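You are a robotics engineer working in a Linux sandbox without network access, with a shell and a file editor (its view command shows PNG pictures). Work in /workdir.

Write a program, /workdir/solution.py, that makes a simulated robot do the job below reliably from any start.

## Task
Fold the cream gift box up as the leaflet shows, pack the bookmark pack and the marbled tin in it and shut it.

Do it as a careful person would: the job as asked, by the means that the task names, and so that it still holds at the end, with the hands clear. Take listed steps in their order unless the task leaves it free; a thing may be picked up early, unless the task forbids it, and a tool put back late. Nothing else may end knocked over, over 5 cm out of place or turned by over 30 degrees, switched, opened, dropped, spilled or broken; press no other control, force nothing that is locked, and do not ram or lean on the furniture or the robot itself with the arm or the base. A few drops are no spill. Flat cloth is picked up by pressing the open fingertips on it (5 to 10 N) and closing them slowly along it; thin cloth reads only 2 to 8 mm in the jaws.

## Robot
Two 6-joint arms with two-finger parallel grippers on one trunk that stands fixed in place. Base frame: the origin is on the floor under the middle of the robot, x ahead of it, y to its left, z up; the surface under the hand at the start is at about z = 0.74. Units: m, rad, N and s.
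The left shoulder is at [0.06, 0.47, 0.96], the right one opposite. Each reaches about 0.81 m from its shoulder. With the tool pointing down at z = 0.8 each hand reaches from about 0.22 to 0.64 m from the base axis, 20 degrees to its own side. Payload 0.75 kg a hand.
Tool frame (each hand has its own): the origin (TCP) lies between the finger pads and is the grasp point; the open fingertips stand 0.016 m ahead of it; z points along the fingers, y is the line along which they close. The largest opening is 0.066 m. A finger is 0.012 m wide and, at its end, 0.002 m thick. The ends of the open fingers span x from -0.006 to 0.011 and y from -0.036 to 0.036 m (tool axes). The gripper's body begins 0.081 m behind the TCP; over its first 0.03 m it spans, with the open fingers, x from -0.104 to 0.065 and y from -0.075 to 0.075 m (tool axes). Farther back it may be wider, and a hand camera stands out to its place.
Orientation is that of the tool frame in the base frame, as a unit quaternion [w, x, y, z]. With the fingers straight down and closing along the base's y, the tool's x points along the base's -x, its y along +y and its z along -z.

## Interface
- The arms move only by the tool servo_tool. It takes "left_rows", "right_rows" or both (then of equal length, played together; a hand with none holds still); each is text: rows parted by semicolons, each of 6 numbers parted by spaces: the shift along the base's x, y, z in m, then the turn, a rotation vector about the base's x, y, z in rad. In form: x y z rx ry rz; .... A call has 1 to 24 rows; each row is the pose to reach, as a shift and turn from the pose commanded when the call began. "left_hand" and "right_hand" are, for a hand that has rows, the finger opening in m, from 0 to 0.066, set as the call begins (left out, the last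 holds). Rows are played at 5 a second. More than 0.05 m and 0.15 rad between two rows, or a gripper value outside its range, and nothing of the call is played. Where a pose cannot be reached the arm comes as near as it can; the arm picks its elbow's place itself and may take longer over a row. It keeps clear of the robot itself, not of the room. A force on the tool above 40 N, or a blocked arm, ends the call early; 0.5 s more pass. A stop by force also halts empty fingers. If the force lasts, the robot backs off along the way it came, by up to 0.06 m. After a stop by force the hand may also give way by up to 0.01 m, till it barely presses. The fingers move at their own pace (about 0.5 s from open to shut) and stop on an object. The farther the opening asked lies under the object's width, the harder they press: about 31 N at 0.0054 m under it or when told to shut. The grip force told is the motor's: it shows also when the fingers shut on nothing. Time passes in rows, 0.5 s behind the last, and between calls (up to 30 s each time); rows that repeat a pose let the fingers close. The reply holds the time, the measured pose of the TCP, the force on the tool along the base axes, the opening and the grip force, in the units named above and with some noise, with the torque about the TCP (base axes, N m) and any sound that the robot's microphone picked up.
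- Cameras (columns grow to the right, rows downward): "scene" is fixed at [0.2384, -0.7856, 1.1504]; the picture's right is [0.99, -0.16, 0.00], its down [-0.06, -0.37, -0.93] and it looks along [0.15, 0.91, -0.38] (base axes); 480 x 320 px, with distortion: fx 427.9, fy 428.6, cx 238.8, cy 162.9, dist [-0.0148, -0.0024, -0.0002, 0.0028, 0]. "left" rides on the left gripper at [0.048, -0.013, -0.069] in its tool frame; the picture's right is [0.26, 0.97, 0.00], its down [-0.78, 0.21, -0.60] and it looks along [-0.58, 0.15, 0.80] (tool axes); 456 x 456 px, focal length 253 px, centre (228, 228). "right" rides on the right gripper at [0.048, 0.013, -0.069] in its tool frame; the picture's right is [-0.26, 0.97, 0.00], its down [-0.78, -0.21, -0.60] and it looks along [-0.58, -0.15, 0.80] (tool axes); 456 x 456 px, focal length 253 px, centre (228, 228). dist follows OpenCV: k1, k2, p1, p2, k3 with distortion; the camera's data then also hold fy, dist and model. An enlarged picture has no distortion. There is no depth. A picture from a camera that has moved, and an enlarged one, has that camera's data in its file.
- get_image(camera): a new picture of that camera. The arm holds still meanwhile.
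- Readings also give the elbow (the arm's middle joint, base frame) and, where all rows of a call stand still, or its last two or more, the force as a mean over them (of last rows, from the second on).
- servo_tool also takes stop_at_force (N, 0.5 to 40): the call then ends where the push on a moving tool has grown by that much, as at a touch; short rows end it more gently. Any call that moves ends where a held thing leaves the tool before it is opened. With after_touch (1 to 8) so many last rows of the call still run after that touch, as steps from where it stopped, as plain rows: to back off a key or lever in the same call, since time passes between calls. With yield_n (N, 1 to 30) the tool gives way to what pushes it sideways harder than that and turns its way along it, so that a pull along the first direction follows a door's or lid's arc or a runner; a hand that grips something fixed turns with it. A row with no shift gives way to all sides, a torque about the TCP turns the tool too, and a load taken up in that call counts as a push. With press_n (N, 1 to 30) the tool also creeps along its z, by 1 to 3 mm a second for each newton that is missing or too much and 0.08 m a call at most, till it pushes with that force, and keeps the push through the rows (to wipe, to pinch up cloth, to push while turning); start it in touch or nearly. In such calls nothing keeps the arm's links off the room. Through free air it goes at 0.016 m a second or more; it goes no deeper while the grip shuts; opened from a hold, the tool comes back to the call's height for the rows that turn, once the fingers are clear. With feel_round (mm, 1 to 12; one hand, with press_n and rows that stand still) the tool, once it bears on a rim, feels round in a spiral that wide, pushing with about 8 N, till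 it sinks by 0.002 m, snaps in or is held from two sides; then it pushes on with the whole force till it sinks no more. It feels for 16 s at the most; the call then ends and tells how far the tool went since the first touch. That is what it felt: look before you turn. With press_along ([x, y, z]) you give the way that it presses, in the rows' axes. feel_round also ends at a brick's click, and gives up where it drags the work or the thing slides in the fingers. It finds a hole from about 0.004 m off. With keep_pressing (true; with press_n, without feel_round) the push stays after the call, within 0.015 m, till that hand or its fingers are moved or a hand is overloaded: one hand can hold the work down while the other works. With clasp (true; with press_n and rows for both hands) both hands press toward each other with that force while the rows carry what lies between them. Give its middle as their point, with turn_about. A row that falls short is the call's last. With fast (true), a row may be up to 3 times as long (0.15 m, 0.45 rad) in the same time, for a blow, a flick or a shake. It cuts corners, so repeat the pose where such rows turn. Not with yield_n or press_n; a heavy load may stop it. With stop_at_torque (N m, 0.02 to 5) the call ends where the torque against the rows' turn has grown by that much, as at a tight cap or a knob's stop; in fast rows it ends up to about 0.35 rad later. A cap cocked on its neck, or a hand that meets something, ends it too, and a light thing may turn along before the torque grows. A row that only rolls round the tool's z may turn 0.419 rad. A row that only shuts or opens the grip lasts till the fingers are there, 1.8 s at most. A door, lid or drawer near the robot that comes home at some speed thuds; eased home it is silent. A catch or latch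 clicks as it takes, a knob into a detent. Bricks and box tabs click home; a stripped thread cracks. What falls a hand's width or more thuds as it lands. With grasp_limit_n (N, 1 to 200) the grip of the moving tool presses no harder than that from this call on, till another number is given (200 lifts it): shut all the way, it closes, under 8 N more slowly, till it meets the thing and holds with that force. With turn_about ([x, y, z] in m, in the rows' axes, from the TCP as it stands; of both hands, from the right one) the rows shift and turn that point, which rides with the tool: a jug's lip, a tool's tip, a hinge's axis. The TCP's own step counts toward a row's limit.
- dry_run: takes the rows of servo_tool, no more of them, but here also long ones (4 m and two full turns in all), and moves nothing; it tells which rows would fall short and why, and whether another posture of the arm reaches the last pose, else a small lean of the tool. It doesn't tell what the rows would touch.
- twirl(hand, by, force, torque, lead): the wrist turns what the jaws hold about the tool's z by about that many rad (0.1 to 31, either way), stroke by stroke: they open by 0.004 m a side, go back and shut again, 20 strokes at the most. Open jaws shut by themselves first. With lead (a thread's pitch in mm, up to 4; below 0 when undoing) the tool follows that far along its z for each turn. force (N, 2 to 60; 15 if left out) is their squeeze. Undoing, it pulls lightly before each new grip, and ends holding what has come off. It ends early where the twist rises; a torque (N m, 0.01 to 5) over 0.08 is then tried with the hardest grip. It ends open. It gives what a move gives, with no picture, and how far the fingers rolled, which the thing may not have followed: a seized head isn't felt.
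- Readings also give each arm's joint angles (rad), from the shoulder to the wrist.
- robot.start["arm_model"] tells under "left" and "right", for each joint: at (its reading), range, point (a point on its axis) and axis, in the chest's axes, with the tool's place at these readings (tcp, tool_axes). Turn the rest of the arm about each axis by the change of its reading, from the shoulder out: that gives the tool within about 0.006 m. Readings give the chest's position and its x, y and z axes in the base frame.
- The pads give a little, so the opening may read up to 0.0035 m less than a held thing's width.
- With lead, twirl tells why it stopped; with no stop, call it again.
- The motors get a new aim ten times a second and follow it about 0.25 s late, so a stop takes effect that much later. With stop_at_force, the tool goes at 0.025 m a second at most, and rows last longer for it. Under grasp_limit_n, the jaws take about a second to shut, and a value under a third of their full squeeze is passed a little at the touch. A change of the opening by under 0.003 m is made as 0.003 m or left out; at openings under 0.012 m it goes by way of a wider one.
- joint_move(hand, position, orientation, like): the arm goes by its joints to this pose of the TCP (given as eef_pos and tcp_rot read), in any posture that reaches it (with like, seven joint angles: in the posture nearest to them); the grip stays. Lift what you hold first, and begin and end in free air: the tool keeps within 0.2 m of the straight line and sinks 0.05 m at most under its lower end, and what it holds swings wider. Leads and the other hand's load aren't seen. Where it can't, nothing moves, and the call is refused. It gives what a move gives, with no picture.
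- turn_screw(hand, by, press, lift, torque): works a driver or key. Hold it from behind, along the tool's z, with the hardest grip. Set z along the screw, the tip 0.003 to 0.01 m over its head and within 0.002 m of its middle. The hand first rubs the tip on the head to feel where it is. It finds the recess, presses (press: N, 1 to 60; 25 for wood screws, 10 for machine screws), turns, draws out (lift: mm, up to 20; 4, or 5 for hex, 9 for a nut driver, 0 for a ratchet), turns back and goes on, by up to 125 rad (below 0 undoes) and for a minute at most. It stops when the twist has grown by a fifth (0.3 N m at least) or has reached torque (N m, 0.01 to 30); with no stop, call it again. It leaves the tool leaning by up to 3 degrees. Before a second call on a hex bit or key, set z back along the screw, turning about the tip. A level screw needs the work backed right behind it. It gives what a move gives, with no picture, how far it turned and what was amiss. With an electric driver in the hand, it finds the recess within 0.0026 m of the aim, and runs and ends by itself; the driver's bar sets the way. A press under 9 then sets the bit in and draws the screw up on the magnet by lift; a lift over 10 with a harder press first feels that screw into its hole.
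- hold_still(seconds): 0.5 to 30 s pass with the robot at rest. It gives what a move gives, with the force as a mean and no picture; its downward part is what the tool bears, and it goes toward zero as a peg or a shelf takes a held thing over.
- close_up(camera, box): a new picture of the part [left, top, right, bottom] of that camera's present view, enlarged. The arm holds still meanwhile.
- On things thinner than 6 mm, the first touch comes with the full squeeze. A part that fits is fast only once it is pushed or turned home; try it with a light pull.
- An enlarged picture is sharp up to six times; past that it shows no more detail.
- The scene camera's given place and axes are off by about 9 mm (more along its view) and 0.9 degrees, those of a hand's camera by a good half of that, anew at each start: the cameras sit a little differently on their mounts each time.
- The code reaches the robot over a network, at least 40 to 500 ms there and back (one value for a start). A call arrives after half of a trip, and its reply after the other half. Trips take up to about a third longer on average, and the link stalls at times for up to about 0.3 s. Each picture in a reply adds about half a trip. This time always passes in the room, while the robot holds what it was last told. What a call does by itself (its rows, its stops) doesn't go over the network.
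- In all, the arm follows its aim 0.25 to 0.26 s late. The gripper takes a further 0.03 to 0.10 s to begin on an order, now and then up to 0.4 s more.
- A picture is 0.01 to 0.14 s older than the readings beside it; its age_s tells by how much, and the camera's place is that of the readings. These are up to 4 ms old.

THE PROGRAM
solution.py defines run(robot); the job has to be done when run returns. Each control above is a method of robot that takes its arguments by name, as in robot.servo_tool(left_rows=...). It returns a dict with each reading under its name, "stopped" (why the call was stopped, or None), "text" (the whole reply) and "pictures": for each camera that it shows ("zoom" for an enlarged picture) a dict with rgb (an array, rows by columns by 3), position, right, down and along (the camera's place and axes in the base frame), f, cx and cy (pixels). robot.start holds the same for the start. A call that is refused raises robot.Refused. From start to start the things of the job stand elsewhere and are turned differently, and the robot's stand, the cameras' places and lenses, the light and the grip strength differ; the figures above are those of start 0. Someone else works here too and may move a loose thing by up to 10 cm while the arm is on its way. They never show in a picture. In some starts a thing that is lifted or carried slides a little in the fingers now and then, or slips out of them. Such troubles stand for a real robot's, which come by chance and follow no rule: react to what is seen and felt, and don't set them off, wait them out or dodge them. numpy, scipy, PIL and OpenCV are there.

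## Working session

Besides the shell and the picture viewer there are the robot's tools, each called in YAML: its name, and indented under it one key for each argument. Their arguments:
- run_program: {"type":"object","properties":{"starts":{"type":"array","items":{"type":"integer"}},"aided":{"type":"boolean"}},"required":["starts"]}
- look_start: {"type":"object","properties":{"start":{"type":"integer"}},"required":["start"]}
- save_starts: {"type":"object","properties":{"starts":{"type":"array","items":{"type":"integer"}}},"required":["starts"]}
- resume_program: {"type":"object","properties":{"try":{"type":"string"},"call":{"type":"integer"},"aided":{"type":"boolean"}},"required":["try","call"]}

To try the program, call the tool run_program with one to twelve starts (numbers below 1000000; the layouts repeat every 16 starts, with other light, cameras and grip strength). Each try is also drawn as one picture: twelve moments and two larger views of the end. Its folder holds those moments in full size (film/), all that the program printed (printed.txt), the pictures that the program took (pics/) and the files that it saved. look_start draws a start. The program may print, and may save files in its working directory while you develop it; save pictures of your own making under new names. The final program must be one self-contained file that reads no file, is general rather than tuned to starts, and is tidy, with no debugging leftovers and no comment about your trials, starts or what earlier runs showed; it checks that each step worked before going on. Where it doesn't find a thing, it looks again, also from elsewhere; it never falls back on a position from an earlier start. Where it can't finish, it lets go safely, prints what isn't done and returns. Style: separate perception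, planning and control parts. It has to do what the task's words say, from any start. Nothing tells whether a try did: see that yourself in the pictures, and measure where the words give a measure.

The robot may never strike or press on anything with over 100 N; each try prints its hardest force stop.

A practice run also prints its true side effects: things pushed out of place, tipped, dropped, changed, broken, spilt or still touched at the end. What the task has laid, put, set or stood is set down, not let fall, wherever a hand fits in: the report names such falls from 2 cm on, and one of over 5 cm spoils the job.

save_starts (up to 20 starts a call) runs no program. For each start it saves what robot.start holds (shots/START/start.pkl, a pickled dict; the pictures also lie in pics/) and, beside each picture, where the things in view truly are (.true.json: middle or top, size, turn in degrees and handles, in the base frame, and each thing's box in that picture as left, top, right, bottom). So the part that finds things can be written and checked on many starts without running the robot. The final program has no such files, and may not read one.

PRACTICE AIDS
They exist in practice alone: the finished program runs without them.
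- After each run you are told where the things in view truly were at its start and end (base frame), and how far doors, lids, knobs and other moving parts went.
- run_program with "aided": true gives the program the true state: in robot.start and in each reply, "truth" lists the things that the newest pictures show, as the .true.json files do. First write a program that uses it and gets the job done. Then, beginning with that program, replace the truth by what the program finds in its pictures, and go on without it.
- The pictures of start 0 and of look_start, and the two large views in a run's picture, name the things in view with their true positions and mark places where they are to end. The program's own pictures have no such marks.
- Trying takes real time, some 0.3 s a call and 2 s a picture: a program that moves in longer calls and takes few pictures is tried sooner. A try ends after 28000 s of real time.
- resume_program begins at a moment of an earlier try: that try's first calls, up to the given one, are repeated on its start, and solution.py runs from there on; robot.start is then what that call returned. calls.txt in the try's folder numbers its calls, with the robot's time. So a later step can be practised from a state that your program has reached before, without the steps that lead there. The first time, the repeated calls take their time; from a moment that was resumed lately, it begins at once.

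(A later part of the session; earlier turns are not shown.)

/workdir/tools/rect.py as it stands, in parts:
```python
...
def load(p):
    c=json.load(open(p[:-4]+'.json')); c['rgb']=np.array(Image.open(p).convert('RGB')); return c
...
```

```bash
cd /workdir; cat dev/prim.py; cat dev/e13.py
```

```text
Z=np.array([0,0,1.])
def setup12(b):
    b.a['left'].dq=np.array([0.8745,0.3423,-0.5602,-1.666,1.2834,4.716])*D
    b.a['right'].dq=np.array([0.3089,-0.0764,0.0818,-0.076,-0.795,3.1295])*D
def frame(b):
    b.C,b.Y=box_frame(b)
def W(b,x,y,z): return b.C+b.Y@np.array([x,y,z])/1000
def loc(b,p): return np.round(b.Y.T@(p-b.C)*1000,1)
def down(yv): return np.stack([np.cross(yv,-Z),yv,-Z],1)
def say(b,tag,h,only=None):
    w=b.a[h].w; T=b.T; b.said=getattr(b,'said',{})
    ang=' '.join('%s=%.0f%s'%(''.join(x[0] for x in n.split()) if n!='lid flap' else 'flap',t['now'],'' if n in b.fresh else '?') for n,t in sorted(T.items()) if 'now' in t and abs(t['now']-b.said.get(n,0))>1.5)
    b.said.update({n:t['now'] for n,t in T.items() if 'now' in t and abs(t['now']-b.said.get(n,0))>1.5})
    C,Y=box_frame(b); d=loc(b,C)
    snd=[l for l in b.last['text'].split('\n') if 'sound' in l.lower() or 'click' in l.lower()]
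    print(b.n,tag,loc(b,b.a[h].tip(w/2)),loc(b,b.a[h].tip(-w/2)),'w%.1f'%(w*1e3),'F%.0f'%b.last[h+'_finger_force'],ang,'| d',d[:2],'%.1f'%(logR(Y@b.Y.T)[2]/D),'t%.0f'%T['box']['tilt'],*snd)
def opening(a,L,hh,phi):
    c,s=np.cos(phi),np.sin(phi); dv=hh+a*s
    return a*c+np.sqrt(max(L*L-dv*dv,0))
def claw(b,h,H,e,L,th0,a,phi,F,lean,s,N=15,f0=-2.0,squeeze=None,hold=0,name='',da=8.4,fast=False):
    frame(b); Hw=W(b,H[0],H[1],0); ew=b.Y@np.array([e[0],e[1],0.]); k=np.cross(ew,Z)
    R=lambda f: rv(k*f*D)@rv(ew*lean*D)@down(s*ew)
    A=lambda z,f,w,n=0,a=a: tip(Hw-ew*a/1000+Z*(z+2.5+3*abs(np.sin(lean*D))+2*np.sin(max(f,0)*D))/1000,R(f),-s*w/2000,F=Z*n)
    if th0>4: f0=0
    hh=L*np.sin(th0*D); w0=a+L*np.cos(th0*D)
    go(b,**{h:A(hh+25,f0,66)},hands={h:0.066})
    b.move(**{h:[A(6,f0,66),A(0,f0,66),A(0,f0,66,N/2),A(0,f0,66,N)]},step=0.02)
    if th0<=4: say(b,name+' down',h)
    b.move(**{h:A(0,f0,w0,N)},hands={h:0.0},hold=3,grasp_limit_n=F); say(b,name+' close',h)
    w0=b.a[h].w*1000; a2=w0-L*np.cos(th0*D)
    fs=np.linspace(f0,phi,int(np.ceil((phi-f0)/da))+1)[1:]
    b.move(**{h:[A(0,f,opening(a2,L,hh,f*D),N) for f in fs]},astep=.44 if fast else .149,**({'fast':True} if fast else {})); say(b,'  roll',h)
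    if squeeze:
        b.move(**{h:A(1,squeeze[1],2,5,4)},hands={h:0.0},hold=4,grasp_limit_n=squeeze[0]); say(b,'  squeeze',h)
    if hold: b.call('hold_still',seconds=hold)
    w=b.a[h].w*1000
    if w<15:
        b.move(**{h:A(2,-5,w,0,2)})
        b.move(**{h:[A(4,-5,w,0,2)]*2+[A(L+20,-5,w,0,-4)]},hands={h:0.03})
    else:
        b.move(**{h:A(0,phi*.45,w,5)})
        b.move(**{h:[A(6,phi*.45,w)]*2+[A(L*.6+15,0,w)]},hands={h:min(0.066,w/1000+.016)})
    say(b,'  open',h)
def drag(b,h,grip,C2,yaw2,R0):
    frame(b); g=np.array([grip[0],grip[1],0])/1000
    P=lambda C,Y,z,n=0: tip(C+Y@g+Z*z/1000,Y@b.Y.T@R0,F=Z*n)
    go(b,**{h:P(b.C,b.Y,70)},hands={h:0.066})
    b.move(**{h:[P(b.C,b.Y,10),P(b.C,b.Y,3.5),P(b.C,b.Y,3.5,5)]})
    C2=np.array([C2[0],C2[1],.74]); Y2=Rz(yaw2*D)
    b.move(**{h:P(C2,Y2,3.5,5)},step=0.015,astep=.06)
    b.move(**{h:[P(C2,Y2,10),P(C2,Y2,70)]}); say(b,'drag',h)
def lean_tool(b,h,yv,leanv):
    "fingers down, closing along box direction yv, body leaning by the rotation towards box direction leanv (deg)"
    v=b.Y@np.array([leanv[0],leanv[1],0.]); return rv(np.cross(Z,v)*D)@down(b.Y@np.array([yv[0],yv[1],0.]))
def hold_on(b,h,P,R,N=12):
    go(b,**{h:tip(W(b,P[0],P[1],80),R)},hands={h:0.0})
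    b.move(**{h:[tip(W(b,P[0],P[1],10),R),tip(W(b,P[0],P[1],4),R),tip(W(b,P[0],P[1],4),R,F=Z*N)]})
def lift(b,h,dz=0.08,**k):
    p,R=b.a[h].goal[:2]; b.move(**{h:[(p+Z*.006,R),(p+Z*dz,R)]},**k)
def ear(b,h,sx,sy,s,leanv=(0,0),peak=165,hold=0,name='',r=42,zt=28,M=0.06):
    frame(b); al=b.T['right side' if sx>0 else 'left side']['now']*D
    lv=np.array([leanv[0],leanv[1],0.])
    def P(th,z=zt,out=0,m=0):
        th*=D; d=np.array([-sx*np.sin(th),sy*np.cos(th),0]); n=np.array([-sx*np.cos(th),-sy*np.sin(th),0])
        R=lean_tool(b,h,s*n,d*(d@lv))
        p=np.array([sx*(91.5+out),sy*63.2,z])+d*r
        return tip(W(b,*p),R,F=-b.Y@n*m/(r/1000))
    o=zt/np.tan(al)
    go(b,**{h:P(0,80,o+2)},hands={h:0.03})
    b.move(**{h:P(0,zt,o+2)},free=True)
    b.move(**{h:P(0,zt,o)},hands={h:0.004},hold=2,grasp_limit_n=25); say(b,name+' fork',h)
    ths=np.linspace(0,peak,22)[1:]
    b.move(**{h:[P(t,zt,o*max(0,1-t/200),M) for t in ths]},astep=.149); say(b,'  turned',h)
    if hold: b.call('hold_still',seconds=hold)
    b.move(**{h:[P(t,zt,o*.7) for t in np.linspace(peak,92,10)[1:]]},astep=.149,hands={h:0.014})
    b.move(**{h:[P(92,zt,o*.7)]*2+[P(92,75,o)]},hands={h:0.025}); say(b,'  open',h)

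def chk(h,g):
    q=ik(h,g[0],g[1]); return np.round(q,2)

def park(b,h,y=230,z=130):
    sg=SIDE[h]; go(b,**{h:tip(np.array([.36,sg*y/1000,.74+z/1000]),tool(-sg*90*D,10*D))})
def scoop(b,h,x=0,N=8):
    frame(b); ew=b.Y@np.array([0,1.,0]); k=b.Y@np.array([1.,0,0])
    R=lambda t: rv(k*t*D)@down(ew)
    O=lambda y,z,t,w,F=(0,0): tip(W(b,x,y,z),R(t),-w/2000,F=b.Y@np.array([0,F[0],F[1]]))
    go(b,**{h:O(-150,70,40,60)},hands={h:0.06})
    b.move(**{h:[O(-142,10,40,60),O(-138,2,40,60),O(-128,1.5,40,60)]},step=.02); say(b,'under',h)
    b.move(**{h:[O(-115,2,40,60,(-4,-2)),O(-108,7,40,60,(-5,-5)),O(-101,14,40,60,(-5,-6))]},step=.008); say(b,' lift',h)
    b.move(**{h:[O(-90,25,40,60,(-7,-6)),O(-78,33,38,60,(-9,-3)),O(-68,37,36,60,(-10,0))]},step=.008); say(b,' up',h)
    shot(b,'scene',W(b,0,-50,40),0.12,'up')
    b.move(**{h:O(-68,37,33,42,(-10,0))},hands={h:0.042},hold=1,grasp_limit_n=200); say(b,' near',h)
    b.move(**{h:[O(-68,37,20,42,(-4,8)),O(-68,37,8,42,(-2,12)),O(-69,32,0,42,(0,12))]},step=.008,astep=.08); say(b,' over',h)
    shot(b,'scene',W(b,0,-50,40),0.12,'over')
    b.move(**{h:[O(-69,18,0,36,(0,12))]},step=.006,hands={h:0.036}); say(b,' down',h)
    b.move(**{h:[O(-68,16,0,10,(0,5))]},hands={h:0.0},hold=5); say(b,' pinch',h)
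    shot(b,'scene',W(b,0,-50,40),0.12,'pinch')
def swing(h,a,c,m):
    "m poses from a to c: tool axis by the short way, roll joint linear"
    q5a,q5c=ik(h,a[0],a[1])[5],ik(h,c[0],c[1])[5]; za,zc=a[1][:,2],c[1][:,2]; ax=np.cross(za,zc); n=np.linalg.norm(ax); ax=ax/max(n,1e-9)*np.arctan2(n,za@zc); out=[]
    for t in np.arange(1,m+1)/m:
        p=a[0]+(c[0]-a[0])*t; R=rv(ax*t)@a[1]; out.append((p,R@Rz(q5a+(q5c-q5a)*t-ik(h,p,R)[5])))
    return out
def go(b,hands={},**g):
    cur={h:b.a[h].goal for h in g}
    m=max(int(max(np.linalg.norm(g[h][0]-cur[h][0])/.07,abs(ik(h,*g[h][:2])[5]-ik(h,*cur[h][:2])[5])/.35,np.linalg.norm(g[h][1][:,2]-cur[h][1][:,2])/.2))+1 for h in g)
    return b.move(**{h:swing(h,cur[h],g[h],m) for h in g},hands=hands,step=.14,astep=.44,fast=True,hold=1)
def claw2(b,h,H,e,L,th0,a,phi,s,lean=0,N=18,F=12,over=0,hold=0,name='',side=0,top=None):
    frame(b); Hw=W(b,H[0],H[1],0); ew=b.Y@np.array([e[0],e[1],0.]); k=np.cross(ew,Z)
    if s is None: s=min((1,-1),key=lambda s:max(abs(ik(h,Hw,rv(k*f*D)@down(s*ew))[5]) for f in (0,23,46)))
    R=lambda f: rv(k*f*D)@rv(ew*lean*D)@down(s*ew)
    A=lambda z,f,w,n=0,a=a: tip(Hw-ew*a/1000+Z*(z+2.5+3*abs(np.sin(lean*D))+2*np.sin(max(f,0)*D))/1000,R(f),-s*w/2000,F=Z*n)
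    f0=0 if th0>4 else -2.5
    hh=L*np.sin(th0*D); w0=a+L*np.cos(th0*D)
    go(b,**{h:A((top or hh)+20,f0,66,0,a-side)},hands={h:0.066})
    b.move(**{h:[A(10,f0,66,0,a-side),A(6,f0,66),A(0,f0,66),A(0,f0,66,N/2),A(0,f0,66,N)]},step=0.02)
    b.move(**{h:A(0,f0,w0,N)},hands={h:0.0},hold=3,grasp_limit_n=F); say(b,name+' close',h)
    w0=b.a[h].w*1000; a2=w0-L*np.cos(th0*D)
    fs=np.linspace(f0,phi,int(np.ceil((phi-f0)/8.4))+1)[1:]
    b.move(**{h:[A(0,f,opening(a2,L,hh,f*D),N) for f in fs]},astep=.149); say(b,'  roll',h)
    if over:
        b.move(**{h:A(0,phi,10,N*.7)},hands={h:0.0},hold=4,grasp_limit_n=over); say(b,'  over',h)
    if hold: b.call('hold_still',seconds=hold); say(b,'  held',h)
    w=b.a[h].w*1000; w2=min(66,max(w+16,50))
    b.move(**{h:[A(0,phi*.8,(w+w2)/2,5),A(3,phi*.6,w2),A(8,phi*.4,w2),A((top or L*.8)+20,0,w2)]},hands={h:w2/1000},grasp_limit_n=200)
    say(b,'  open',h)
def scoop2(b,h,x=0,t0=40,r=38):
    frame(b); ew=b.Y@np.array([0,1.,0]); k=b.Y@np.array([1.,0,0]); th0=b.T['front wall']['now']
    R=lambda t: rv(k*t*D)@down(ew)
    O=lambda y,z,t,w,F=(0,0): tip(W(b,x,y,z),R(t),-w/2000,F=b.Y@np.array([0,F[0],F[1]]))
    arc=lambda a: O(-66.6-r*np.cos(a*D)-1.4*np.sin(a*D),max(1.4+r*np.sin(a*D)-1.4*np.cos(a*D),2),t0,66,(-5*np.sin(a*D),-5*np.cos(a*D)))
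    go(b,**{h:O(-150,70,t0,66)},hands={h:0.066})
    b.move(**{h:[O(-140,12,t0,66),O(-130,3,t0,66),O(-115,3,t0,66)]},step=.02); say(b,'under',h)
    b.move(**{h:[arc(a) for a in np.arange(10,51,10)]},step=.01); say(b,' lift',h)
    shot(b,'scene',W(b,0,-50,40),0.11,'lift')
    b.move(**{h:[arc(a) for a in np.arange(60,91,10)]},step=.01); say(b,' up',h)
    shot(b,'scene',W(b,0,-50,40),0.11,'up')
    b.move(**{h:O(-68,39,t0,42,(-6,0))},hands={h:0.042},hold=1); say(b,' near',h)
    b.move(**{h:[O(-68,39,20,42,(-4,4)),O(-68,39,8,42,(-2,8)),O(-69,34,0,42,(0,8))]},step=.008,astep=.08); say(b,' over',h)
    shot(b,'scene',W(b,0,-50,40),0.11,'over')
    b.move(**{h:[O(-69,20,0,36,(0,8))]},step=.006,hands={h:0.036}); say(b,' down',h)
    shot(b,'scene',W(b,0,-50,40),0.11,'down')
    b.move(**{h:[O(-68,16,0,10,(0,4))]},hands={h:0.0},hold=5); say(b,' pinch',h)
    shot(b,'scene',W(b,0,-50,40),0.11,'pinch')
def scoop3(b,h,g,x=0,t0=40,r=38,ri=35,pics=False):
    frame(b); ew=b.Y@np.array([0,1.,0]); k=b.Y@np.array([1.,0,0]); th0=b.T['front wall']['now']
    R=lambda t: rv(k*t*D)@down(ew)
    O=lambda y,z,t,w,F=(0,0): tip(W(b,x,y,z),R(t),-w/2000,F=b.Y@np.array([0,F[0],F[1]]))
    arc=lambda a,f=5: O(-66.6-r*np.cos(a*D)-1.4*np.sin(a*D),max(1.4+r*np.sin(a*D)-1.4*np.cos(a*D),2),t0,66,(-f*np.sin(a*D),-f*np.cos(a*D)))
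    def I(e,t,f=6):
        y=-59.9+ri*np.cos(e*D)+1.4*np.sin(e*D); z=48.5-ri*np.sin(e*D)+1.4*np.cos(e*D); w=(y+68.5)/np.cos(t*D)
        return tip(W(b,x,y,z),R(t),w/2000,F=Z*f*np.cos(e*D)),w/1000
    go(b,**{h:O(-150,70,t0,66)},hands={h:0.066})
    b.move(**{h:[O(-140,12,t0,66),O(-130,3,t0,66),O(-115,3,t0,66)]+[arc(a,5*(a>th0)) for a in np.arange(10,91,10)]},step=.015); say(b,' up',h)
    p,w=I(-5,20)
    b.move(**{h:[O(-68,38,t0,w*1e3,(-5,0))]*2+[O(-68,38,28,w*1e3,(-4,0)),p,I(15,20)[0]]},hands={h:w},step=.008,astep=.1); say(b,' over',h)
    if pics: shot(b,'scene',W(b,0,-50,40),0.11,'over')
    q,Rl=b.a[g].goal[:2]
    b.move(**{g:[(q+Z*.006,Rl),(q+Z*.05+ew*.05,Rl),(q+Z*.08+ew*.1,Rl)]}); say(b,' free',h)
    for e in (35,60):
        p,w=I(e,0); b.move(**{h:p},hands={h:w},step=.008,astep=.1,hold=1); say(b,' e%d'%e,h)
    b.move(**{h:I(90,0)[0]},hands={h:0.0},hold=5,step=.005); say(b,' pinch',h); print([l for l in b.last['text'].split('\n') if not l.startswith(('left','right','chest','time'))][:3])
    b.move(**{h:[O(-68,14,0,10)]*2+[O(-68,80,0,10)]},hands={h:0.04}); say(b,' open',h)
    if pics: shot(b,'scene',W(b,0,-50,40),0.11,'end')
def go(b,hands={},**g):
    cur={h:b.a[h].goal for h in g}; q0={h:b.a[h].q for h in g}
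    up={h:(g[h][0]+Z*.02,g[h][1]) for h in g}
    m=max(int(max(np.linalg.norm(up[h][0]-cur[h][0])/.07,abs(ik(h,*up[h])[5]-ik(h,*cur[h][:2])[5])/.35,np.linalg.norm(g[h][1][:,2]-cur[h][1][:,2])/.2))+1 for h in g)
    r=b.move(**{h:swing(h,cur[h],up[h],m)+[(g[h][0]+Z*z,g[h][1]) for z in (.01,.003,0)] for h in g},hands=hands,step=.14,astep=.44,fast=True)
    if not r['stopped']:
        for h in g: b.a[h].learn(q0[h])
    b.errs=getattr(b,'errs',[])+[b.err(h)[0] for h in g]
    return r
def go(b,hands={},**g):
    cur={h:b.a[h].goal for h in g}; q0={h:b.a[h].q for h in g}
    up={h:(g[h][0]+Z*.022,g[h][1]) for h in g}
    m=max(int(max(np.linalg.norm(up[h][0]-cur[h][0])/.07,abs(ik(h,*up[h])[5]-ik(h,*cur[h][:2])[5])/.35,np.linalg.norm(g[h][1][:,2]-cur[h][1][:,2])/.2))+1 for h in g)
    b.move(**{h:swing(h,cur[h],up[h],m) for h in g},hands=hands,step=.14,astep=.44,fast=True)
    r=b.move(**g,step=.008,free=True)
    for h in g: b.a[h].firm=True
    b.errs=getattr(b,'errs',[])+[b.err(h)[0] for h in g]
    return r
def fold(b,h,nm,H,e,L,amax):
    for st in range(6):
        th=b.T[nm]['now']; last=th>25; a=min(60-L*np.cos(th*D),amax if last else 24)
        claw2(b,h,H,e,L,th,a,46 if last else 42 if th>4 else 32,None,N=13,over=22 if last else 0,hold=4 if last else 0,name=nm)
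        if last: break
def strip(b,h,g,x=0,ri=35,pics=False):
    frame(b); ew=b.Y@np.array([0,1.,0]); k=b.Y@np.array([1.,0,0])
    R=lambda t: rv(k*t*D)@down(ew)
    def pt(h1,h2,h3,r,off=1.4):
        d=lambda a: np.array([-np.cos(a*D),np.sin(a*D)]); a=h1+h2+h3
        return np.array([-66.6,1.4])+47.1*d(h1)+6.7*d(h1+h2)+r*d(a)+off*d(a-90),d(a+90)
    def at(p,t,w,side,f=0,n=(0,0)): return tip(W(b,x,*p),R(t),side*w/2000,F=-b.Y@np.array([0,n[0],n[1]])*f)
    a2=b.T['wall top']['now']; a3=b.T['inner wall']['now']
    if b.T['front wall']['now']<25:
        e,_=pt(0,a2,a3,44); u=np.array([np.sin(45*D),-np.cos(45*D)]); t0=e+u*10; t0[1]=max(t0[1],2.5)
        go(b,**{h:at(t0+[-30,25],45,32,-1)},hands={h:0.032})
        path=[at(t0+[-22,0],45,32,-1),at(t0,45,32,-1)]
        for h1 in np.arange(8,89,8):
            p,n=pt(h1,a2+min(h1,20),a3+min(h1,8),36); path.append(at(p,45,32,-1,3,n))
        b.move(**{h:path},step=.015,hold=5); say(b,'pass1',h)
        if pics: shot(b,'scene',W(b,0,-50,40),0.11,'pass1')
        b.move(**{h:[at(p+[-25,25],45,32,-1),at(p+[-80,30],45,32,-1)]}); say(b,' back',h)
    a1=b.T['front wall']['now']; a2=b.T['wall top']['now']; a3=b.T['inner wall']['now']; frame(b)
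    p,n=pt(a1,a2,a3,ri,3.4); w=48
    b.move(**{h:at(p-n*20+[0,10],40,w,1)},hands={h:w/1000},grasp_limit_n=200)
    b.move(**{h:at(p-n*8,40,w,1)},free=True)
    path=[]
    for h1 in np.linspace(a1,90,7):
        p,n=pt(h1,a2+min(h1-a1,20),a3+min(h1-a1,8),ri,3); path.append(at(p,40,w,1,3,n))
    b.move(**{h:path},step=.015); say(b,' up',h)
    if pics: shot(b,'scene',W(b,0,-50,40),0.11,'up')
    path=[]
    for f in np.linspace(0,1,7)[1:]:
        p,n=pt(90,a2+20+(97-a2-20)*f,a3+8,ri,2); path.append(at(p,40-20*f,w,1,6,n))
    b.move(**{h:path},step=.015); say(b,' over',h)
    if pics: shot(b,'scene',W(b,0,-50,40),0.11,'over')
    q,Rl=b.a[g].goal[:2]
    b.move(**{g:[(q+Z*.006,Rl),(q+Z*.05+ew*.04,Rl),(q+Z*.06+ew*.07,Rl)]}); say(b,' free',h)
    for e in (35,62):
        p,n=pt(90,90,e,ri); w=p[0]+68.5; b.move(**{h:at(p,0,w,1,6*np.cos(e*D),(0,-1))},hands={h:w/1000},step=.008,astep=.1,hold=1); say(b,' e%d'%e,h)
    b.move(**{h:at((-58.5,14),0,9.5,1)},hands={h:0.0},hold=5,step=.005); say(b,' pinch',h)
    print([l for l in b.last['text'].split('\n') if not l.startswith(('left','right','chest','time','stops'))][:3])
    if pics: shot(b,'scene',W(b,0,-50,40),0.11,'pinch')
def run(robot):
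    b=Bot(robot); setup12(b); b.call('get_image',camera='scene')
    try:
        frame(b); park(b,'right')
        drag(b,'left',(0,140),(0.385,0.09),0,lean_tool(b,'left',(1,0),(0,15)))
        fold(b,'left','right side',(91.5,15),(1,0),47.2,24)
        fold(b,'left','left side',(-91.5,0),(-1,0),47.2,24)
        shot(b,'scene',W(b,0,0,30),0.15,'sides')
    finally: b.save()
    print(b.errs)
```

View /workdir/start0/pics/000_scene.png

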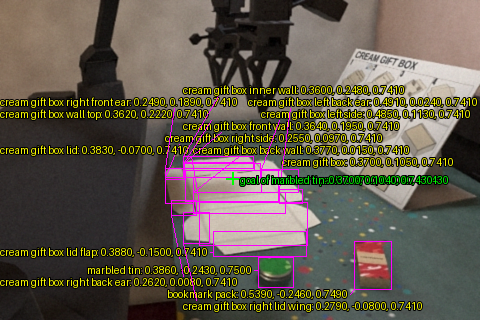

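```bash
cd /workdir; ls runs/036_start12 runs/036_start12/pics | head -40; cat runs/036_start12/printed.txt; ls pics start0 start0/pics shots/12 shots/12/pics; cat dev/fit0.py dev/kin0.py; cat tools/*.sh
```

```text
runs/036_start12:
calls.txt
film
film.png
log.pkl
pics
printed.txt
shots.png
solution.py
states.pkl

runs/036_start12/pics:
000_left.json
000_left.png
000_right.json
000_right.png
000_scene.json
000_scene.png
001_scene.json
001_scene.png
077_zoom.json
077_zoom.png
8 drag [ 37.9 200.1  71.8] [-27.9 202.3  72. ] w65.9 F0  | d [-0.7 47.5] -0.5 t0
12 right side close [141.   15.6  -0.8] [80.2 15.9  1.6] w60.8 F10  | d [ 2.9 -0.4] 0.1 t0
13   roll [117.   15.7  22.2] [84.9 15.8  3. ] w37.4 F0 rs=17 | d [1.2 0.3] 0.4 t0
14   open [133.5  14.8  59.2] [80.5 14.9 59.4] w53.0 F0  | d [-4.7  3. ] -0.1 t0
18 right side close [135.8  16.3   1. ] [77.3 16.8  1.6] w58.5 F10  | d [ 0.3 -0. ] 0.0 t0
19   roll [113.9  15.5  35.8] [77.2 15.4  3.6] w48.8 F6 rs=72 | d [ 0.3 -0. ] 0.0 t0
20   open [141.7  16.   60.4] [77.  16.3 60.7] w64.7 F0 rs=33 | d [-5.7  2.1] 0.0 t0
24 right side close [125.6  14.5   1. ] [69.4 14.8  1.7] w56.2 F7 rs=39 | d [ 0.1 -0. ] 0.1 t0
25   roll [89.4 13.6 23.9] [69.  13.5  3.5] w28.9 F0 rs=115 | d [ 0.3 -0. ] 0.2 t0
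26   over [78.4 17.5 11.7] [77.  17.5 10.2] w2.0 F20 rbe=-3 rfe=-3 rs=137 | d [-2.5  1.8] 0.2 t0
27   held [78.3 17.5 11.5] [76.9 17.5 10.1] w2.0 F21  | d [-2.5  1.8] 0.2 t0
28   open [121.9  16.8  60.2] [72.  16.9 60.5] w49.9 F0 rbe=-1 rfe=-1 rs=80 | d [-4.9  2.6] -0.2 t0
STOP None ["left hand out of reach, approached as far as the arm can: row 2 (row 2: the arm would meet the robot's body; short by 0.003 m and 0.0 rad)"]
STOP None ["left hand out of reach, approached as far as the arm can: row 1 (row 1: the arm would meet the robot's body; short by 0.03 m and 0.052 rad)"]
32 left side close [-85.4   1.1   9.6] [-141.5    1.4    7.3] w56.2 F0  | d [-0.   0.1] -0.0 t0
33   roll [-94.8   6.5   2.9] [-115.9    6.7   16.3] w25.0 F0  | d [-2.1  1.2] -0.2 t0
STOP stopped in row 2 (left hand): the force on the tool passed its limit at 40 N (the readings are from after the stop); the commanded pose is now the measured one []
34   open [-98.1   6.4   4.8] [-128.8    6.5   25.7] w37.1 F0  | d [-2.4 -0.2] -0.8 t0
STOP None ["left hand out of reach, approached as far as the arm can: row 3 (row 3: the arm would meet the robot's body; short by 0.006 m and 0.0 rad)"]
STOP None ["left hand out of reach, approached as far as the arm can: row 1 (row 1: the arm would meet the robot's body; short by 0.026 m and 0.035 rad)"]
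38 left side close [-93.2   3.5   5.5] [-126.2    3.3    4.2] w33.1 F0  | d [9.9 0. ] 1.5 t0
39   roll [-99.6   6.6   2.4] [-99.6   6.6   2.4] w0.0 F25  | d [7.4 0.7] 1.0 t0
40   open [-79.4   0.7  56.3] [-129.3    0.5   56.5] w49.9 F0  | d [25.8 -5. ] 2.2 t0
44 left side close [-79.5   3.9   1.9] [-137.9    3.7   -0.4] w58.5 F9  | d [ 0.4 -0.7] 0.2 t0
45   roll [-81.9   4.5   3. ] [-126.4    4.4   30.9] w52.6 F4 ls=42 | d [ 0.4 -0.7] 0.2 t0
46   open [-79.8   0.4  58.5] [-145.3    0.2   59. ] w65.5 F0 ls=15 | d [ 2.  -1.2] 0.2 t0
50 left side close [-77.7   4.8   2.1] [-137.     4.7    2.1] w59.3 F9  | d [-0.3 -0. ] -0.1 t0
51   roll [-79.6   5.7   3.3] [-116.1    5.6   36.2] w49.1 F4 ls=69 | d [-0.2 -0. ] -0.1 t0
52   open [-79.6   2.4  57.4] [-144.3    2.5   57.9] w64.7 F0 ls=31 | d [ 3.7 -2.1] 0.4 t0
56 left side close [-73.5   2.1   2.1] [-130.8    2.7    2.1] w57.3 F10  | d [-0.6 -0. ] -0.3 t0
57   roll [-76.7   5.1   3.4] [-97.7   4.9  25.3] w30.4 F1 ls=107 | d [-0.6  0.3] -0.3 t0
58   over [-80.3   6.    2.2] [-85.1   6.    7.3] w7.0 F26 lbe=-10 lfe=-10 ls=140 | d [-0.6 -0. ] -0.3 t0
59   held [-80.3   6.    2.1] [-84.8   5.9   7. ] w6.6 F25 lbe=-17 lfe=-17 ls=142 | d [-0.5 -0.1] -0.4 t0
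60   open [-73.4  -0.7  59. ] [-123.7   -0.4   59. ] w50.3 F0 lbe=-2 lfe=-2 ls=82 | d [ 8.5 -6.6] -0.8 t0
calls 61
[array([ 1.2,  1. , -4.3]), array([-0.3,  1.5, -3. ]), array([-1.9, -1.2,  0.5]), array([ 1.5,  0. , -0.5]), array([-0.8, -1.8,  0.7]), array([-0.4,  1.2, -0.1]), array([ 4.4,  1.1, -6.9]), array([ 0.4,  1.8, -3.8]), array([ 0.2,  2.7, -1.8]), array([-1.1,  2.9, -2.2])]
pics:

shots/12:
pics
start.pkl

shots/12/pics:
000_left.json
000_left.png
000_left.true.json
000_right.json
000_right.png
000_right.true.json
000_scene.json
000_scene.png
000_scene.true.json

start0:
pics

start0/pics:
000_left.json
000_left.png
000_right.json
000_right.png
000_scene.json
000_scene.png
import numpy as np, cv2, pickle, sys
exec(open('/workdir/dev/base0.py').read())
HALF=[(0,-164.3),(32,-164.3),(34,-167.4),(65,-167.4),(67,-164.3),(85,-164.3),(88,-120.4),(88,-113.7),(91.5,-113.7),None,(94,-113.7),(94,-122.2),(125.5,-122.2),(136.4,-103),(136.4,-63.2),(138.7,-63.2),(138.7,63.2),(136.4,63.2),(136.4,98),(126,116.7),(94,116.7),None,(94,120.5),(110,133),(126,165),(126,217),(87,231),(87,236.5),(82,236.5),(70.5,275.7),(0,275.7),None,(32,-61.7),(32,-57),(68.5,-57),(68.5,-61.7),(32,-61.7)]
def samples(sp=5):
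    P=[];N=[];I=[]
    for sg in (1,-1):
        for k,(a,b) in enumerate(zip(HALF,HALF[1:])):
            if a is None or b is None: continue
            a=np.array(a,float);b=np.array(b,float);L=np.linalg.norm(b-a)
            if L<4: continue
            n=max(1,int((L-3)/sp)); t=(b-a)/L; nn=np.array([t[1],-t[0]])
            for j in range(n):
                p=a+t*(1.5+(L-3)*(j+.5)/n)
                P.append([sg*p[0],p[1],0]);N.append([sg*nn[0],nn[1],0]);I.append(k)
    return np.array(P)/1000,np.array(N),np.array(I)
def camRt(c): return np.stack([c['right'],c['down'],c['along']],1).astype(float),np.array(c['position'],float)
def ortho(R): u,_,v=np.linalg.svd(R); return u@v
def project(c,R,t,P):
    d=(P-t)@R
    return np.stack([c['cx']+c['f']*d[:,0]/d[:,2],c['cy']+c['f']*d[:,1]/d[:,2]],1),d[:,2]
def fitcam(c,R,t,P,N,fm,rads=(22,16,10,6,4,3,3)):
    im=c['rgb'].astype(np.float32); g=cv2.GaussianBlur(im[...,0],(0,0),0.7)
    R0,t0=R.copy(),t.copy()
    for rad in rads:
        uv,z=project(c,R,t,P); T=np.cross([0,0,1],N)
        u2,_=project(c,R,t,P+T*1e-3); u3,_=project(c,R,t,P+N*1e-3)
        tt=u2-uv; n=np.stack([tt[:,1],-tt[:,0]],1); n/=np.linalg.norm(n,axis=1)[:,None]; n*=np.sign(((u3-uv)*n).sum(1))[:,None]
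        s=np.arange(-rad-1,rad+1.01,0.5)
        X=(uv[:,None,:]+s[None,:,None]*n[:,None,:]-0.5).astype(np.float32)
        pr=cv2.remap(g,X[...,0],X[...,1],cv2.INTER_LINEAR,borderMode=cv2.BORDER_REPLICATE)
        m=cv2.remap(fm,X[...,0],X[...,1],cv2.INTER_NEAREST,borderValue=1)
        gr=(pr[:,:-2]-pr[:,2:]); gr[(m[:,2:]>0)|(m[:,:-2]>0)]=0
        k=np.argmax(gr*np.exp(-0.5*(s[1:-1]/rad/1.2)**2),1); k=np.clip(k,1,gr.shape[1]-2); ii=np.arange(len(k))
        a,b,cc=gr[ii,k-1],gr[ii,k],gr[ii,k+1]
        off=s[1:-1][k]+0.5*np.clip(0.5*(a-cc)/np.minimum(a-2*b+cc,-1e-3),-1,1)
        ok=(z>0.02)&(b>15)&(a>0)&(cc>0)
        tgt=uv+off[:,None]*n
        for it in range(5):
            uv,_=project(c,R,t,P); r=((uv-tgt)*n).sum(1)
            J=[]
            for j in range(6):
                e=np.zeros(6);e[j]=1e-5
                u,_=project(c,rv(e[3:])@R,t+e[:3],P); J.append(((u-uv)*n).sum(1)/1e-5)
            J=np.array(J).T; w=ok/(1+(r/(rad*0.25))**2)**2
            W=np.diag([1/.02**2]*3+[1/.1**2]*3)*rad**2*.1
            H=J.T@(J*w[:,None])+W
            dx=-np.linalg.solve(H,J.T@(w*r)+W@np.r_[t-t0,logR(R@R0.T)])
            t=t+dx[:3];R=rv(dx[3:])@R
    return R,t,r,ok&(abs(r)<2),np.sqrt(np.diag(np.linalg.inv(H))),tgt
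if __name__=='__main__':
    st,log=pickle.load(open('runs/004_start12/log.pkl','rb'))
    T={t['name']:t for t in log[-1][2]['truth']}
    ctr=np.array([0.387,0.029,0.7428]); yaw=1.7*D
    P,N,I=samples(); Pw=P@Rz(yaw).T+ctr; Nw=N@Rz(yaw).T
    out=[];res=[];ims=[]
    for a,b in zip(log,log[1:]):
        if b[0]=='get_image': b[2].update({k:v for k,v in a[2].items() if k not in b[2]})
    for h in ('left','right'):
        L=[l for l in log if l[0]=='get_image' and l[1]['camera']==h]
        mx=np.max([l[2]['pictures'][h]['rgb'][...,0] for l in L],0)
        fm=cv2.dilate((cv2.GaussianBlur(mx,(0,0),1)<95).astype(np.uint8),np.ones((7,7)))
        for l in L:
            c=l[2]['pictures'][h]; R0,t0=camRt(c); R0=ortho(R0)
            R,t,r,ok,sd,tgt=fitcam(c,R0,t0,Pw,Nw,fm)
            p=np.array(l[2][h+'_eef_pos']); Rt=qmat(l[2][h+'_tcp_rot'])
            dR=R@R0.T; ptrue=t+dR@(p-t0)
            print(h,ok.sum(),'%.2f'%r[ok].std(),'dp',np.round((ptrue-p)*1e3,1),'drot',np.round(logR(dR)/D,1),'tool',np.round(Rt.T@logR(dR)/D,1),'sd',np.round(sd[:3]*1e3,1),np.round(Rt.T@(t0-p)*1e3,1))
            out.append((h,l[2][h+'_joint angles'],p,Rt,R0,t0,R,t,sd,l[2][h+'_ft_force']))
            im=c['rgb'].copy(); uv,z=project(c,R,t,Pw)
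            for u,o in zip(uv[z>0],ok[z>0]): cv2.circle(im,tuple(np.clip(u,-999,999).astype(int).tolist()),1,(0,255,0) if o else (255,0,0),-1)
            ims.append(im)
    pickle.dump((st['arm_model'],out),open('tmp/cal12.pkl','wb'))
    sys.path.insert(0,'tools'); from mont import mont; mont(ims,'tmp/m.png',6,0.6)
exec(open('/workdir/dev/base0.py').read())
from scipy.optimize import least_squares
J=[0,1,3,4,5,6]
def fk(m,q):
    R=np.eye(3);t=np.zeros(3);ax=[];pt=[]
    for k,j in enumerate(J):
        a=np.array(m['axis'][j]);a/=np.linalg.norm(a);p=np.array(m['point'][j])+[0,0,.96]
        ax.append(R@a);pt.append(R@p+t)
        Q=rv(a*(q[k]-m['at'][j])); t=t+R@(p-Q@p); R=R@Q
    return R@(np.array(m['tcp'])+[0,0,.96])+t,R@np.array(m['tool_axes']).T,np.array(ax),np.array(pt)
if __name__=='__main__':
  am,out=pickle.load(open('tmp/cal12.pkl','rb'))
  for h in am:
    m=am[h]; p,R,ax,pt=fk(m,np.zeros(6)); print(h,p,R,ax,pt,sep='\n')
    O=[o for o in out if o[0]==h]
    for o in O[:4]:
        p,R,_,_=fk(m,np.array(o[1])[J]); print((p-o[2])*1e3,logR(R@o[3].T)/D)
    for mode in (0,1):
      def res(x):
        r=[]
        for o in O:
            q=np.array(o[1])[J]; p,R,ax,pt=fk(m,q)
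            tau=np.array([np.cross((p*.35+pt[4]*.65 if j<3 else p*.5+pt[4]*.5)-pt[j],[0,0,-1])@ax[j] for j in range(6)])
            p2,R2,_,_=fk(m,q+x[:6]+(np.r_[0,x[12],x[13],x[14],x[14],0]*tau if mode else 0))
            Rc=R.T@o[4]; tc=o[3].T@(o[5]-o[2])
            Rp=R2@rv(x[9:12])@o[3].T@o[4]; tp=(p2-p+o[2])+R2@(tc+x[6:9])
            tcp=lambda R_,t_: t_-R_@o[4].T@(o[5]-o[2])
            r.append(np.r_[(tcp(Rp,tp)-tcp(o[6],o[7]))*1e3,logR(Rp@o[6].T)/D*3])
        return np.r_[np.ravel(r),x[:6]/.04,x[6:9]/.004,x[9:12]/.008,x[12:]/.3]
      s=least_squares(res,np.zeros(15)); r=s.fun[:72].reshape(-1,6)
      print('dq',s.x[:6]/D,'cam',s.x[6:9]*1e3,s.x[9:12]/D,s.x[12:],'rms',r.std(0)/[1,1,1,3,3,3])
#!/bin/bash
cd /workdir; cat dev/ctl1.py dev/prim.py "$@" > solution.py; python3 -m py_compile solution.py
```

```bash
cd /workdir; ls tmp | head -80; ls runs/001* runs/002* runs/003* | head -60; cat shots/12/pics/000_scene.true.json | python3 -c "
import json,sys
d=json.load(sys.stdin)
for t in (d if isinstance(d,list) else d.get('things',d)): print(t)
"
```

```text
a1.py
a2.py
a3.py
a4.py
a5.py
a6.py
cal12.pkl
m.png
top16.py
runs/002_start13:
calls.txt
film
film.png
pics
printed.txt
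solution.py

runs/003_start12:
calls.txt
film
film.png
pics
printed.txt
solution.py
{'name': 'cream gift box', 'centre': [0.387, 0.029, 0.741], 'size': [0.183, 0.133, 0.003], 'yaw': 2.0, 'tilt': 0, 'foot_top_z': [0.74, 0.743], 'box': [155, 161, 239, 253]}
{'name': 'bookmark pack', 'centre': [0.295, -0.261, 0.749], 'size': [0.042, 0.1, 0.018], 'yaw': -161.0, 'tilt': 0, 'foot_top_z': [0.74, 0.758], 'box': [303, 167, 346, 209]}
{'name': 'cream gift box inside', 'top': [0.387, 0.031, 0.743], 'size': [0.156, 0.096], 'yaw': 2.0}
{'name': 'marbled tin', 'centre': [0.39, -0.251, 0.75], 'size': [0.051, 0.051, 0.02], 'yaw': 44.0, 'tilt': 0, 'foot_top_z': [0.74, 0.76], 'box': [291, 145, 312, 167]}
{'name': 'cream gift box back wall', 'centre': [0.384, 0.119, 0.741], 'moves': 'turns', 'axis': [1.0, 0.03, 0.0], 'pivot': [0.385, 0.095, 0.741], 'now': -0.0, 'shut_open': [90.0, 0.0], 'box': [138, 184, 185, 263]}
{'name': 'cream gift box left back ear', 'centre': [0.269, 0.115, 0.741], 'handles': [[0.278, 0.135, 0.741]], 'moves': 'turns', 'axis': [1.0, 0.03, 0.0], 'pivot': [0.269, 0.089, 0.741], 'now': 0.0, 'shut_open': [90.0, 0.0], 'box': [165, 254, 194, 278]}
{'name': 'cream gift box left side', 'centre': [0.272, 0.026, 0.741], 'moves': 'turns', 'axis': [-0.03, 1.0, 0.0], 'pivot': [0.295, 0.026, 0.741], 'now': 0.0, 'shut_open': [90.0, 0.0], 'box': [186, 227, 247, 271]}
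{'name': 'cream gift box lid', 'centre': [0.382, 0.204, 0.741], 'moves': 'turns', 'axis': [1.0, 0.03, 0.0], 'pivot': [0.383, 0.142, 0.741], 'now': -0.0, 'shut_open': [90.0, 0.0], 'box': [88, 198, 165, 287]}
{'name': 'cream gift box left lid wing', 'centre': [0.277, 0.204, 0.741], 'handles': [[0.263, 0.214, 0.741]], 'moves': 'turns', 'axis': [-0.03, 1.0, 0.0], 'pivot': [0.295, 0.202, 0.741], 'now': 0.0, 'shut_open': [90.0, 0.0], 'box': [115, 262, 163, 298]}
{'name': 'cream gift box front wall', 'centre': [0.389, -0.061, 0.741], 'moves': 'turns', 'axis': [-1.0, -0.03, 0.0], 'pivot': [0.389, -0.038, 0.741], 'now': -0.0, 'shut_open': [90.0, 0.0], 'box': [206, 153, 258, 227]}
{'name': 'cream gift box right back ear', 'centre': [0.499, 0.122, 0.741], 'handles': [[0.494, 0.142, 0.741]], 'moves': 'turns', 'axis': [1.0, 0.03, 0.0], 'pivot': [0.501, 0.095, 0.741], 'now': 0.0, 'shut_open': [90.0, 0.0], 'box': [132, 176, 155, 190]}
{'name': 'cream gift box left front ear', 'centre': [0.274, -0.067, 0.741], 'handles': [[0.285, -0.089, 0.741]], 'moves': 'turns', 'axis': [-1.0, -0.03, 0.0], 'pivot': [0.273, -0.038, 0.741], 'now': -0.0, 'shut_open': [90.0, 0.0], 'box': [238, 217, 268, 245]}
{'name': 'cream gift box right side', 'centre': [0.502, 0.032, 0.741], 'moves': 'turns', 'axis': [0.03, -1.0, 0.0], 'pivot': [0.478, 0.031, 0.741], 'now': 0.0, 'shut_open': [90.0, 0.0], 'box': [153, 146, 204, 184]}
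{'name': 'cream gift box inner wall', 'centre': [0.391, -0.115, 0.741], 'handles': [[0.391, -0.13, 0.741]], 'moves': 'turns', 'axis': [-1.0, -0.03, 0.0], 'pivot': [0.39, -0.091, 0.741], 'now': 0.0, 'shut_open': [90.0, 0.0], 'box': [226, 146, 275, 216]}
{'name': 'cream gift box wall top', 'centre': [0.39, -0.088, 0.741], 'moves': 'turns', 'axis': [-1.0, -0.03, 0.0], 'pivot': [0.39, -0.085, 0.741], 'now': -0.0, 'shut_open': [90.0, 0.0], 'box': [223, 153, 259, 217]}
{'name': 'cream gift box right lid wing', 'centre': [0.486, 0.21, 0.741], 'handles': [[0.499, 0.221, 0.741]], 'moves': 'turns', 'axis': [0.03, -1.0, 0.0], 'pivot': [0.469, 0.207, 0.741], 'now': 0.0, 'shut_open': [90.0, 0.0], 'box': [90, 197, 126, 215]}ls: cannot access 'runs/001*': No such file or directory
```

View /workdir/runs/036_start12/film.png

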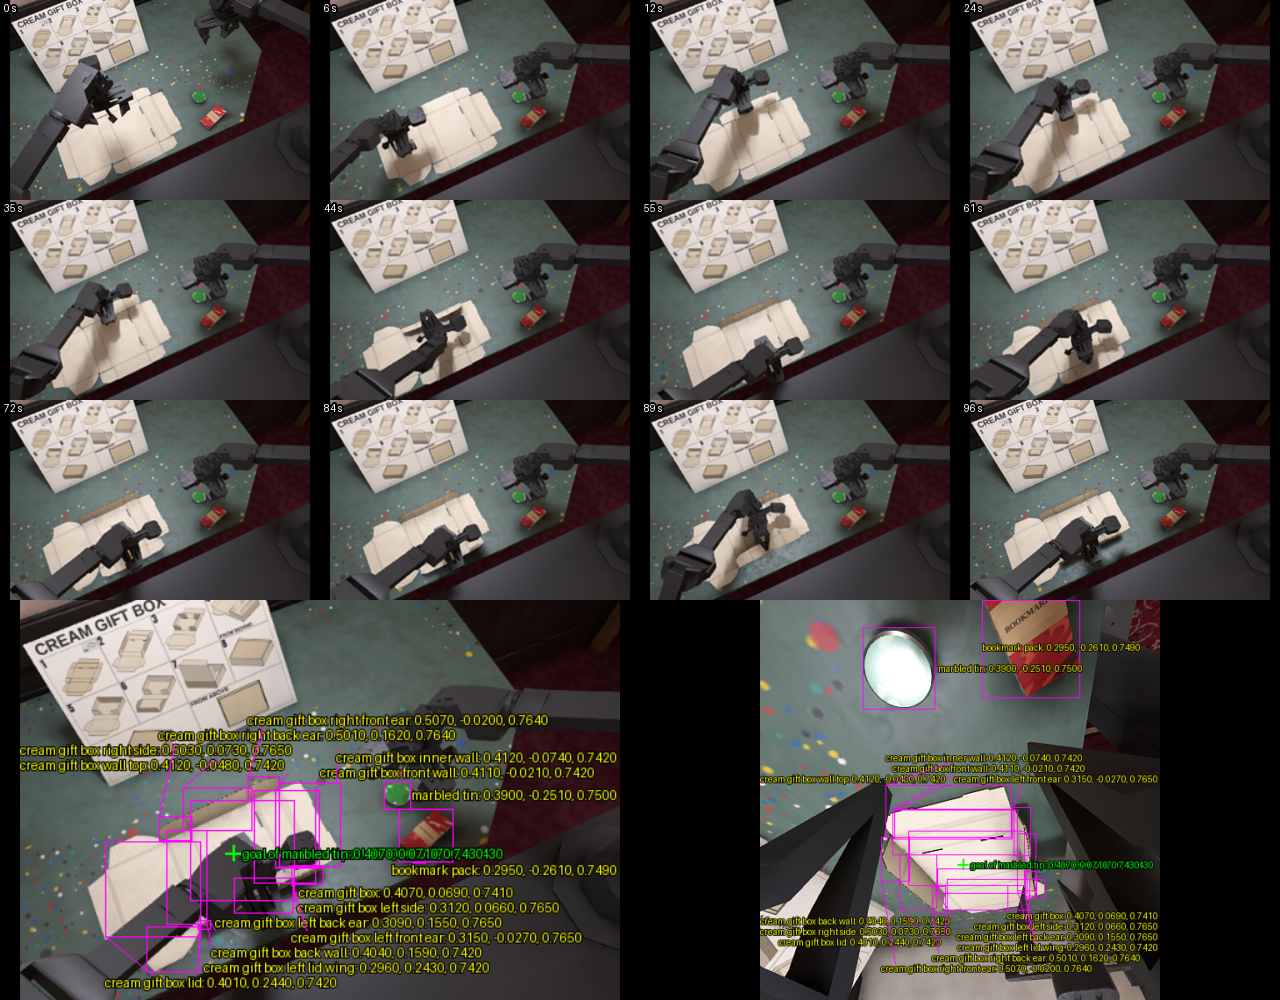

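```bash
cd /workdir; cat tmp/top16.py; python3 tmp/top16.py; ls -la tmp/*.png; cat tools/mont.py tools/rect.py dev/base0.py | head -120
```

```text
import sys; sys.path.insert(0,'tools')
from rect import *; from mont import mont
ims=[]
for s in range(16):
    xs=np.arange(0.95,0.0,-0.0025); ys=np.arange(0.65,-0.5,-0.0025)
    Y,X=np.meshgrid(ys,xs); P=np.stack([X,Y,X*0+.74],-1); out=None
    for cam in ('scene','right','left'):
        c=load(f'shots/{s}/pics/000_{cam}.png'); uv=proj(c,P).astype('f4')
        im=cv2.remap((255*(c['rgb']/255)**.6).astype('u1'),uv[...,0],uv[...,1],cv2.INTER_LINEAR)
        if out is None: out=im
        else:
            m=(uv[...,0]>0)&(uv[...,0]<455)&(uv[...,1]>0)&(uv[...,1]<250)&((P-c['position'])@c['along']>0); out[m]=im[m]
    for x in np.arange(.1,.9,.1):
        for y in np.arange(-.4,.61,.1): cv2.circle(out,(int((.65-y)/.0025),int((.95-x)/.0025)),2 if abs(y)>.01 else 3,(0,255,255),-1)
    ims.append(out)
mont(ims,'tmp/m.png',4,0.9)
-rw-r--r-- 1 agent agent 2701398 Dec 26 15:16 tmp/m.png
import sys
from PIL import Image, ImageDraw
def mont(paths,out,cols=4,scale=1.0,labels=None):
    ims=[Image.open(p).convert('RGB') if isinstance(p,str) else Image.fromarray(p) for p in paths]
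    ims=[i.resize((int(i.width*scale),int(i.height*scale)),Image.LANCZOS) for i in ims]
    w=max(i.width for i in ims);h=max(i.height for i in ims)
    rows=(len(ims)+cols-1)//cols
    M=Image.new('RGB',(w*cols,h*rows))
    d=ImageDraw.Draw(M)
    for k,i in enumerate(ims):
        M.paste(i,((k%cols)*w,(k//cols)*h))
        t=labels[k] if labels else (paths[k][-24:] if isinstance(paths[k],str) else str(k))
        d.text(((k%cols)*w+3,(k//cols)*h+3),t,fill=(255,255,0))
    M.save(out)
if __name__=='__main__':
    mont(sys.argv[4:],sys.argv[1],int(sys.argv[2]),float(sys.argv[3]))
import json,numpy as np,cv2
from PIL import Image
def load(p):
    c=json.load(open(p[:-4]+'.json')); c['rgb']=np.array(Image.open(p).convert('RGB')); return c
def proj(c,P):
    d=P-np.array(c['position'])
    x=d@np.array(c['right']);y=d@np.array(c['down']);z=d@np.array(c['along'])
    return np.stack([c['cx']+c['f']*x/z,c['cy']+c.get('fy',c['f'])*y/z],-1)
def rect(c,ctr,yaw,xr=(-160,160),yr=(-190,300),s=3,z=0.743):
    xs=np.arange(xr[0],xr[1],1/s);ys=np.arange(yr[1],yr[0],-1/s)
    X,Y=np.meshgrid(xs/1000,ys/1000);y=np.radians(yaw)
    P=np.stack([ctr[0]+X*np.cos(y)-Y*np.sin(y),ctr[1]+X*np.sin(y)+Y*np.cos(y),X*0+z],-1)
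    uv=proj(c,P).astype(np.float32)
    return cv2.remap(c['rgb'],uv[...,0],uv[...,1],cv2.INTER_CUBIC)
import numpy as np, pickle, cv2
from scipy.spatial.transform import Rotation as Rot
np.set_printoptions(precision=4, suppress=True, linewidth=200)
def rv(v): return Rot.from_rotvec(np.asarray(v,float)).as_matrix()
def logR(R): return Rot.from_matrix(R).as_rotvec()
def qmat(q): return Rot.from_quat([q[1],q[2],q[3],q[0]]).as_matrix()
def Rz(a): return rv([0,0,a])
def Ry(a): return rv([0,a,0])
def Rx(a): return rv([a,0,0])
D=np.pi/180
DOWN=np.diag([-1.,1,-1])
SH={'left':np.array([0.06,0.47,0.96]),'right':np.array([0.06,-0.47,0.96])}
def tool(az,tilt,roll=0):
    "fingers point down, leaning towards azimuth az by tilt; roll 0: tool x opposite to az"
    return Rz(az)@Ry(-tilt)@DOWN@Rz(roll)
class Bot:
    def __init__(s,robot):
        s.r=robot; s.last=robot.start; s.log=[]
        s.cmd={h:s.pose(h) for h in ('left','right')}
    def pose(s,h): return np.array(s.last[h+'_eef_pos']),qmat(s.last[h+'_tcp_rot'])
    def call(s,name,**k):
        r=getattr(s.r,name)(**k)
        if 'left_eef_pos' in r: s.last=r
        s.log.append((name,k,{a:b for a,b in r.items()},{h:(p.copy(),R.copy()) for h,(p,R) in s.cmd.items()}))
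        return r
    def save(s): pickle.dump((dict(s.r.start),s.log),open('log.pkl','wb'))
    def move(s,step=0.04,astep=0.14,hands={},hold=0,**k):
        goals={h:k.pop(h) for h in ('left','right') if h in k}
        goals={h:(g if isinstance(g,list) else [g]) for h,g in goals.items()}
        n=max(len(g) for g in goals.values())
        path={h:[] for h in goals}; cur={h:s.cmd[h] for h in goals}
        for i in range(n):
            nx={h:g[min(i,len(g)-1)] for h,g in goals.items()}
            m=max(max(int(np.ceil(np.linalg.norm(nx[h][0]-cur[h][0])/step)),int(np.ceil(np.linalg.norm(logR(nx[h][1]@cur[h][1].T))/astep)),1) for h in goals)
            for h in goals:
                w=logR(nx[h][1]@cur[h][1].T)
                for j in range(1,m+1): path[h].append((cur[h][0]+(nx[h][0]-cur[h][0])*j/m,rv(w*j/m)@cur[h][1]))
            cur=nx
        for h in goals: path[h]+= [path[h][-1]]*hold
        N=len(next(iter(path.values())))
        for a in range(0,N,24):
            kw=dict(k)
            for h in goals:
                p0,R0=s.cmd[h]
                kw[h+'_rows']=';'.join(' '.join('%.5f'%v for v in np.r_[p-p0,logR(R@R0.T)]) for p,R in path[h][a:a+24])
                if h in hands: kw[h+'_hand']=hands[h]
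            for h in goals: s.cmd[h]=path[h][a:a+24][-1]
            r=s.call('servo_tool',**kw)
            if r['stopped']:
                print('STOP',r['stopped'])
                for h in goals: s.cmd[h]=s.pose(h)
                break
        return r
    def err(s,h):
        p,R=s.pose(h); return (p-s.cmd[h][0])*1000,logR(R@s.cmd[h][1].T)/D
    def truth(s):
        return {t['name'].replace('cream gift box','').strip() or 'box':t for t in s.last['truth']}
    def angles(s):
        T=s.truth()
        return ' '.join('%s=%g'%(''.join(w[0] for w in n.split()) if n!='lid flap' else 'flap',t['now']) for n,t in sorted(T.items()) if 'now' in t and abs(t['now'])>0.5)+(' box %s %s tilt %s'%(T['box']['centre'],T['box']['yaw'],T['box']['tilt']) if 'box' in T else '')
```

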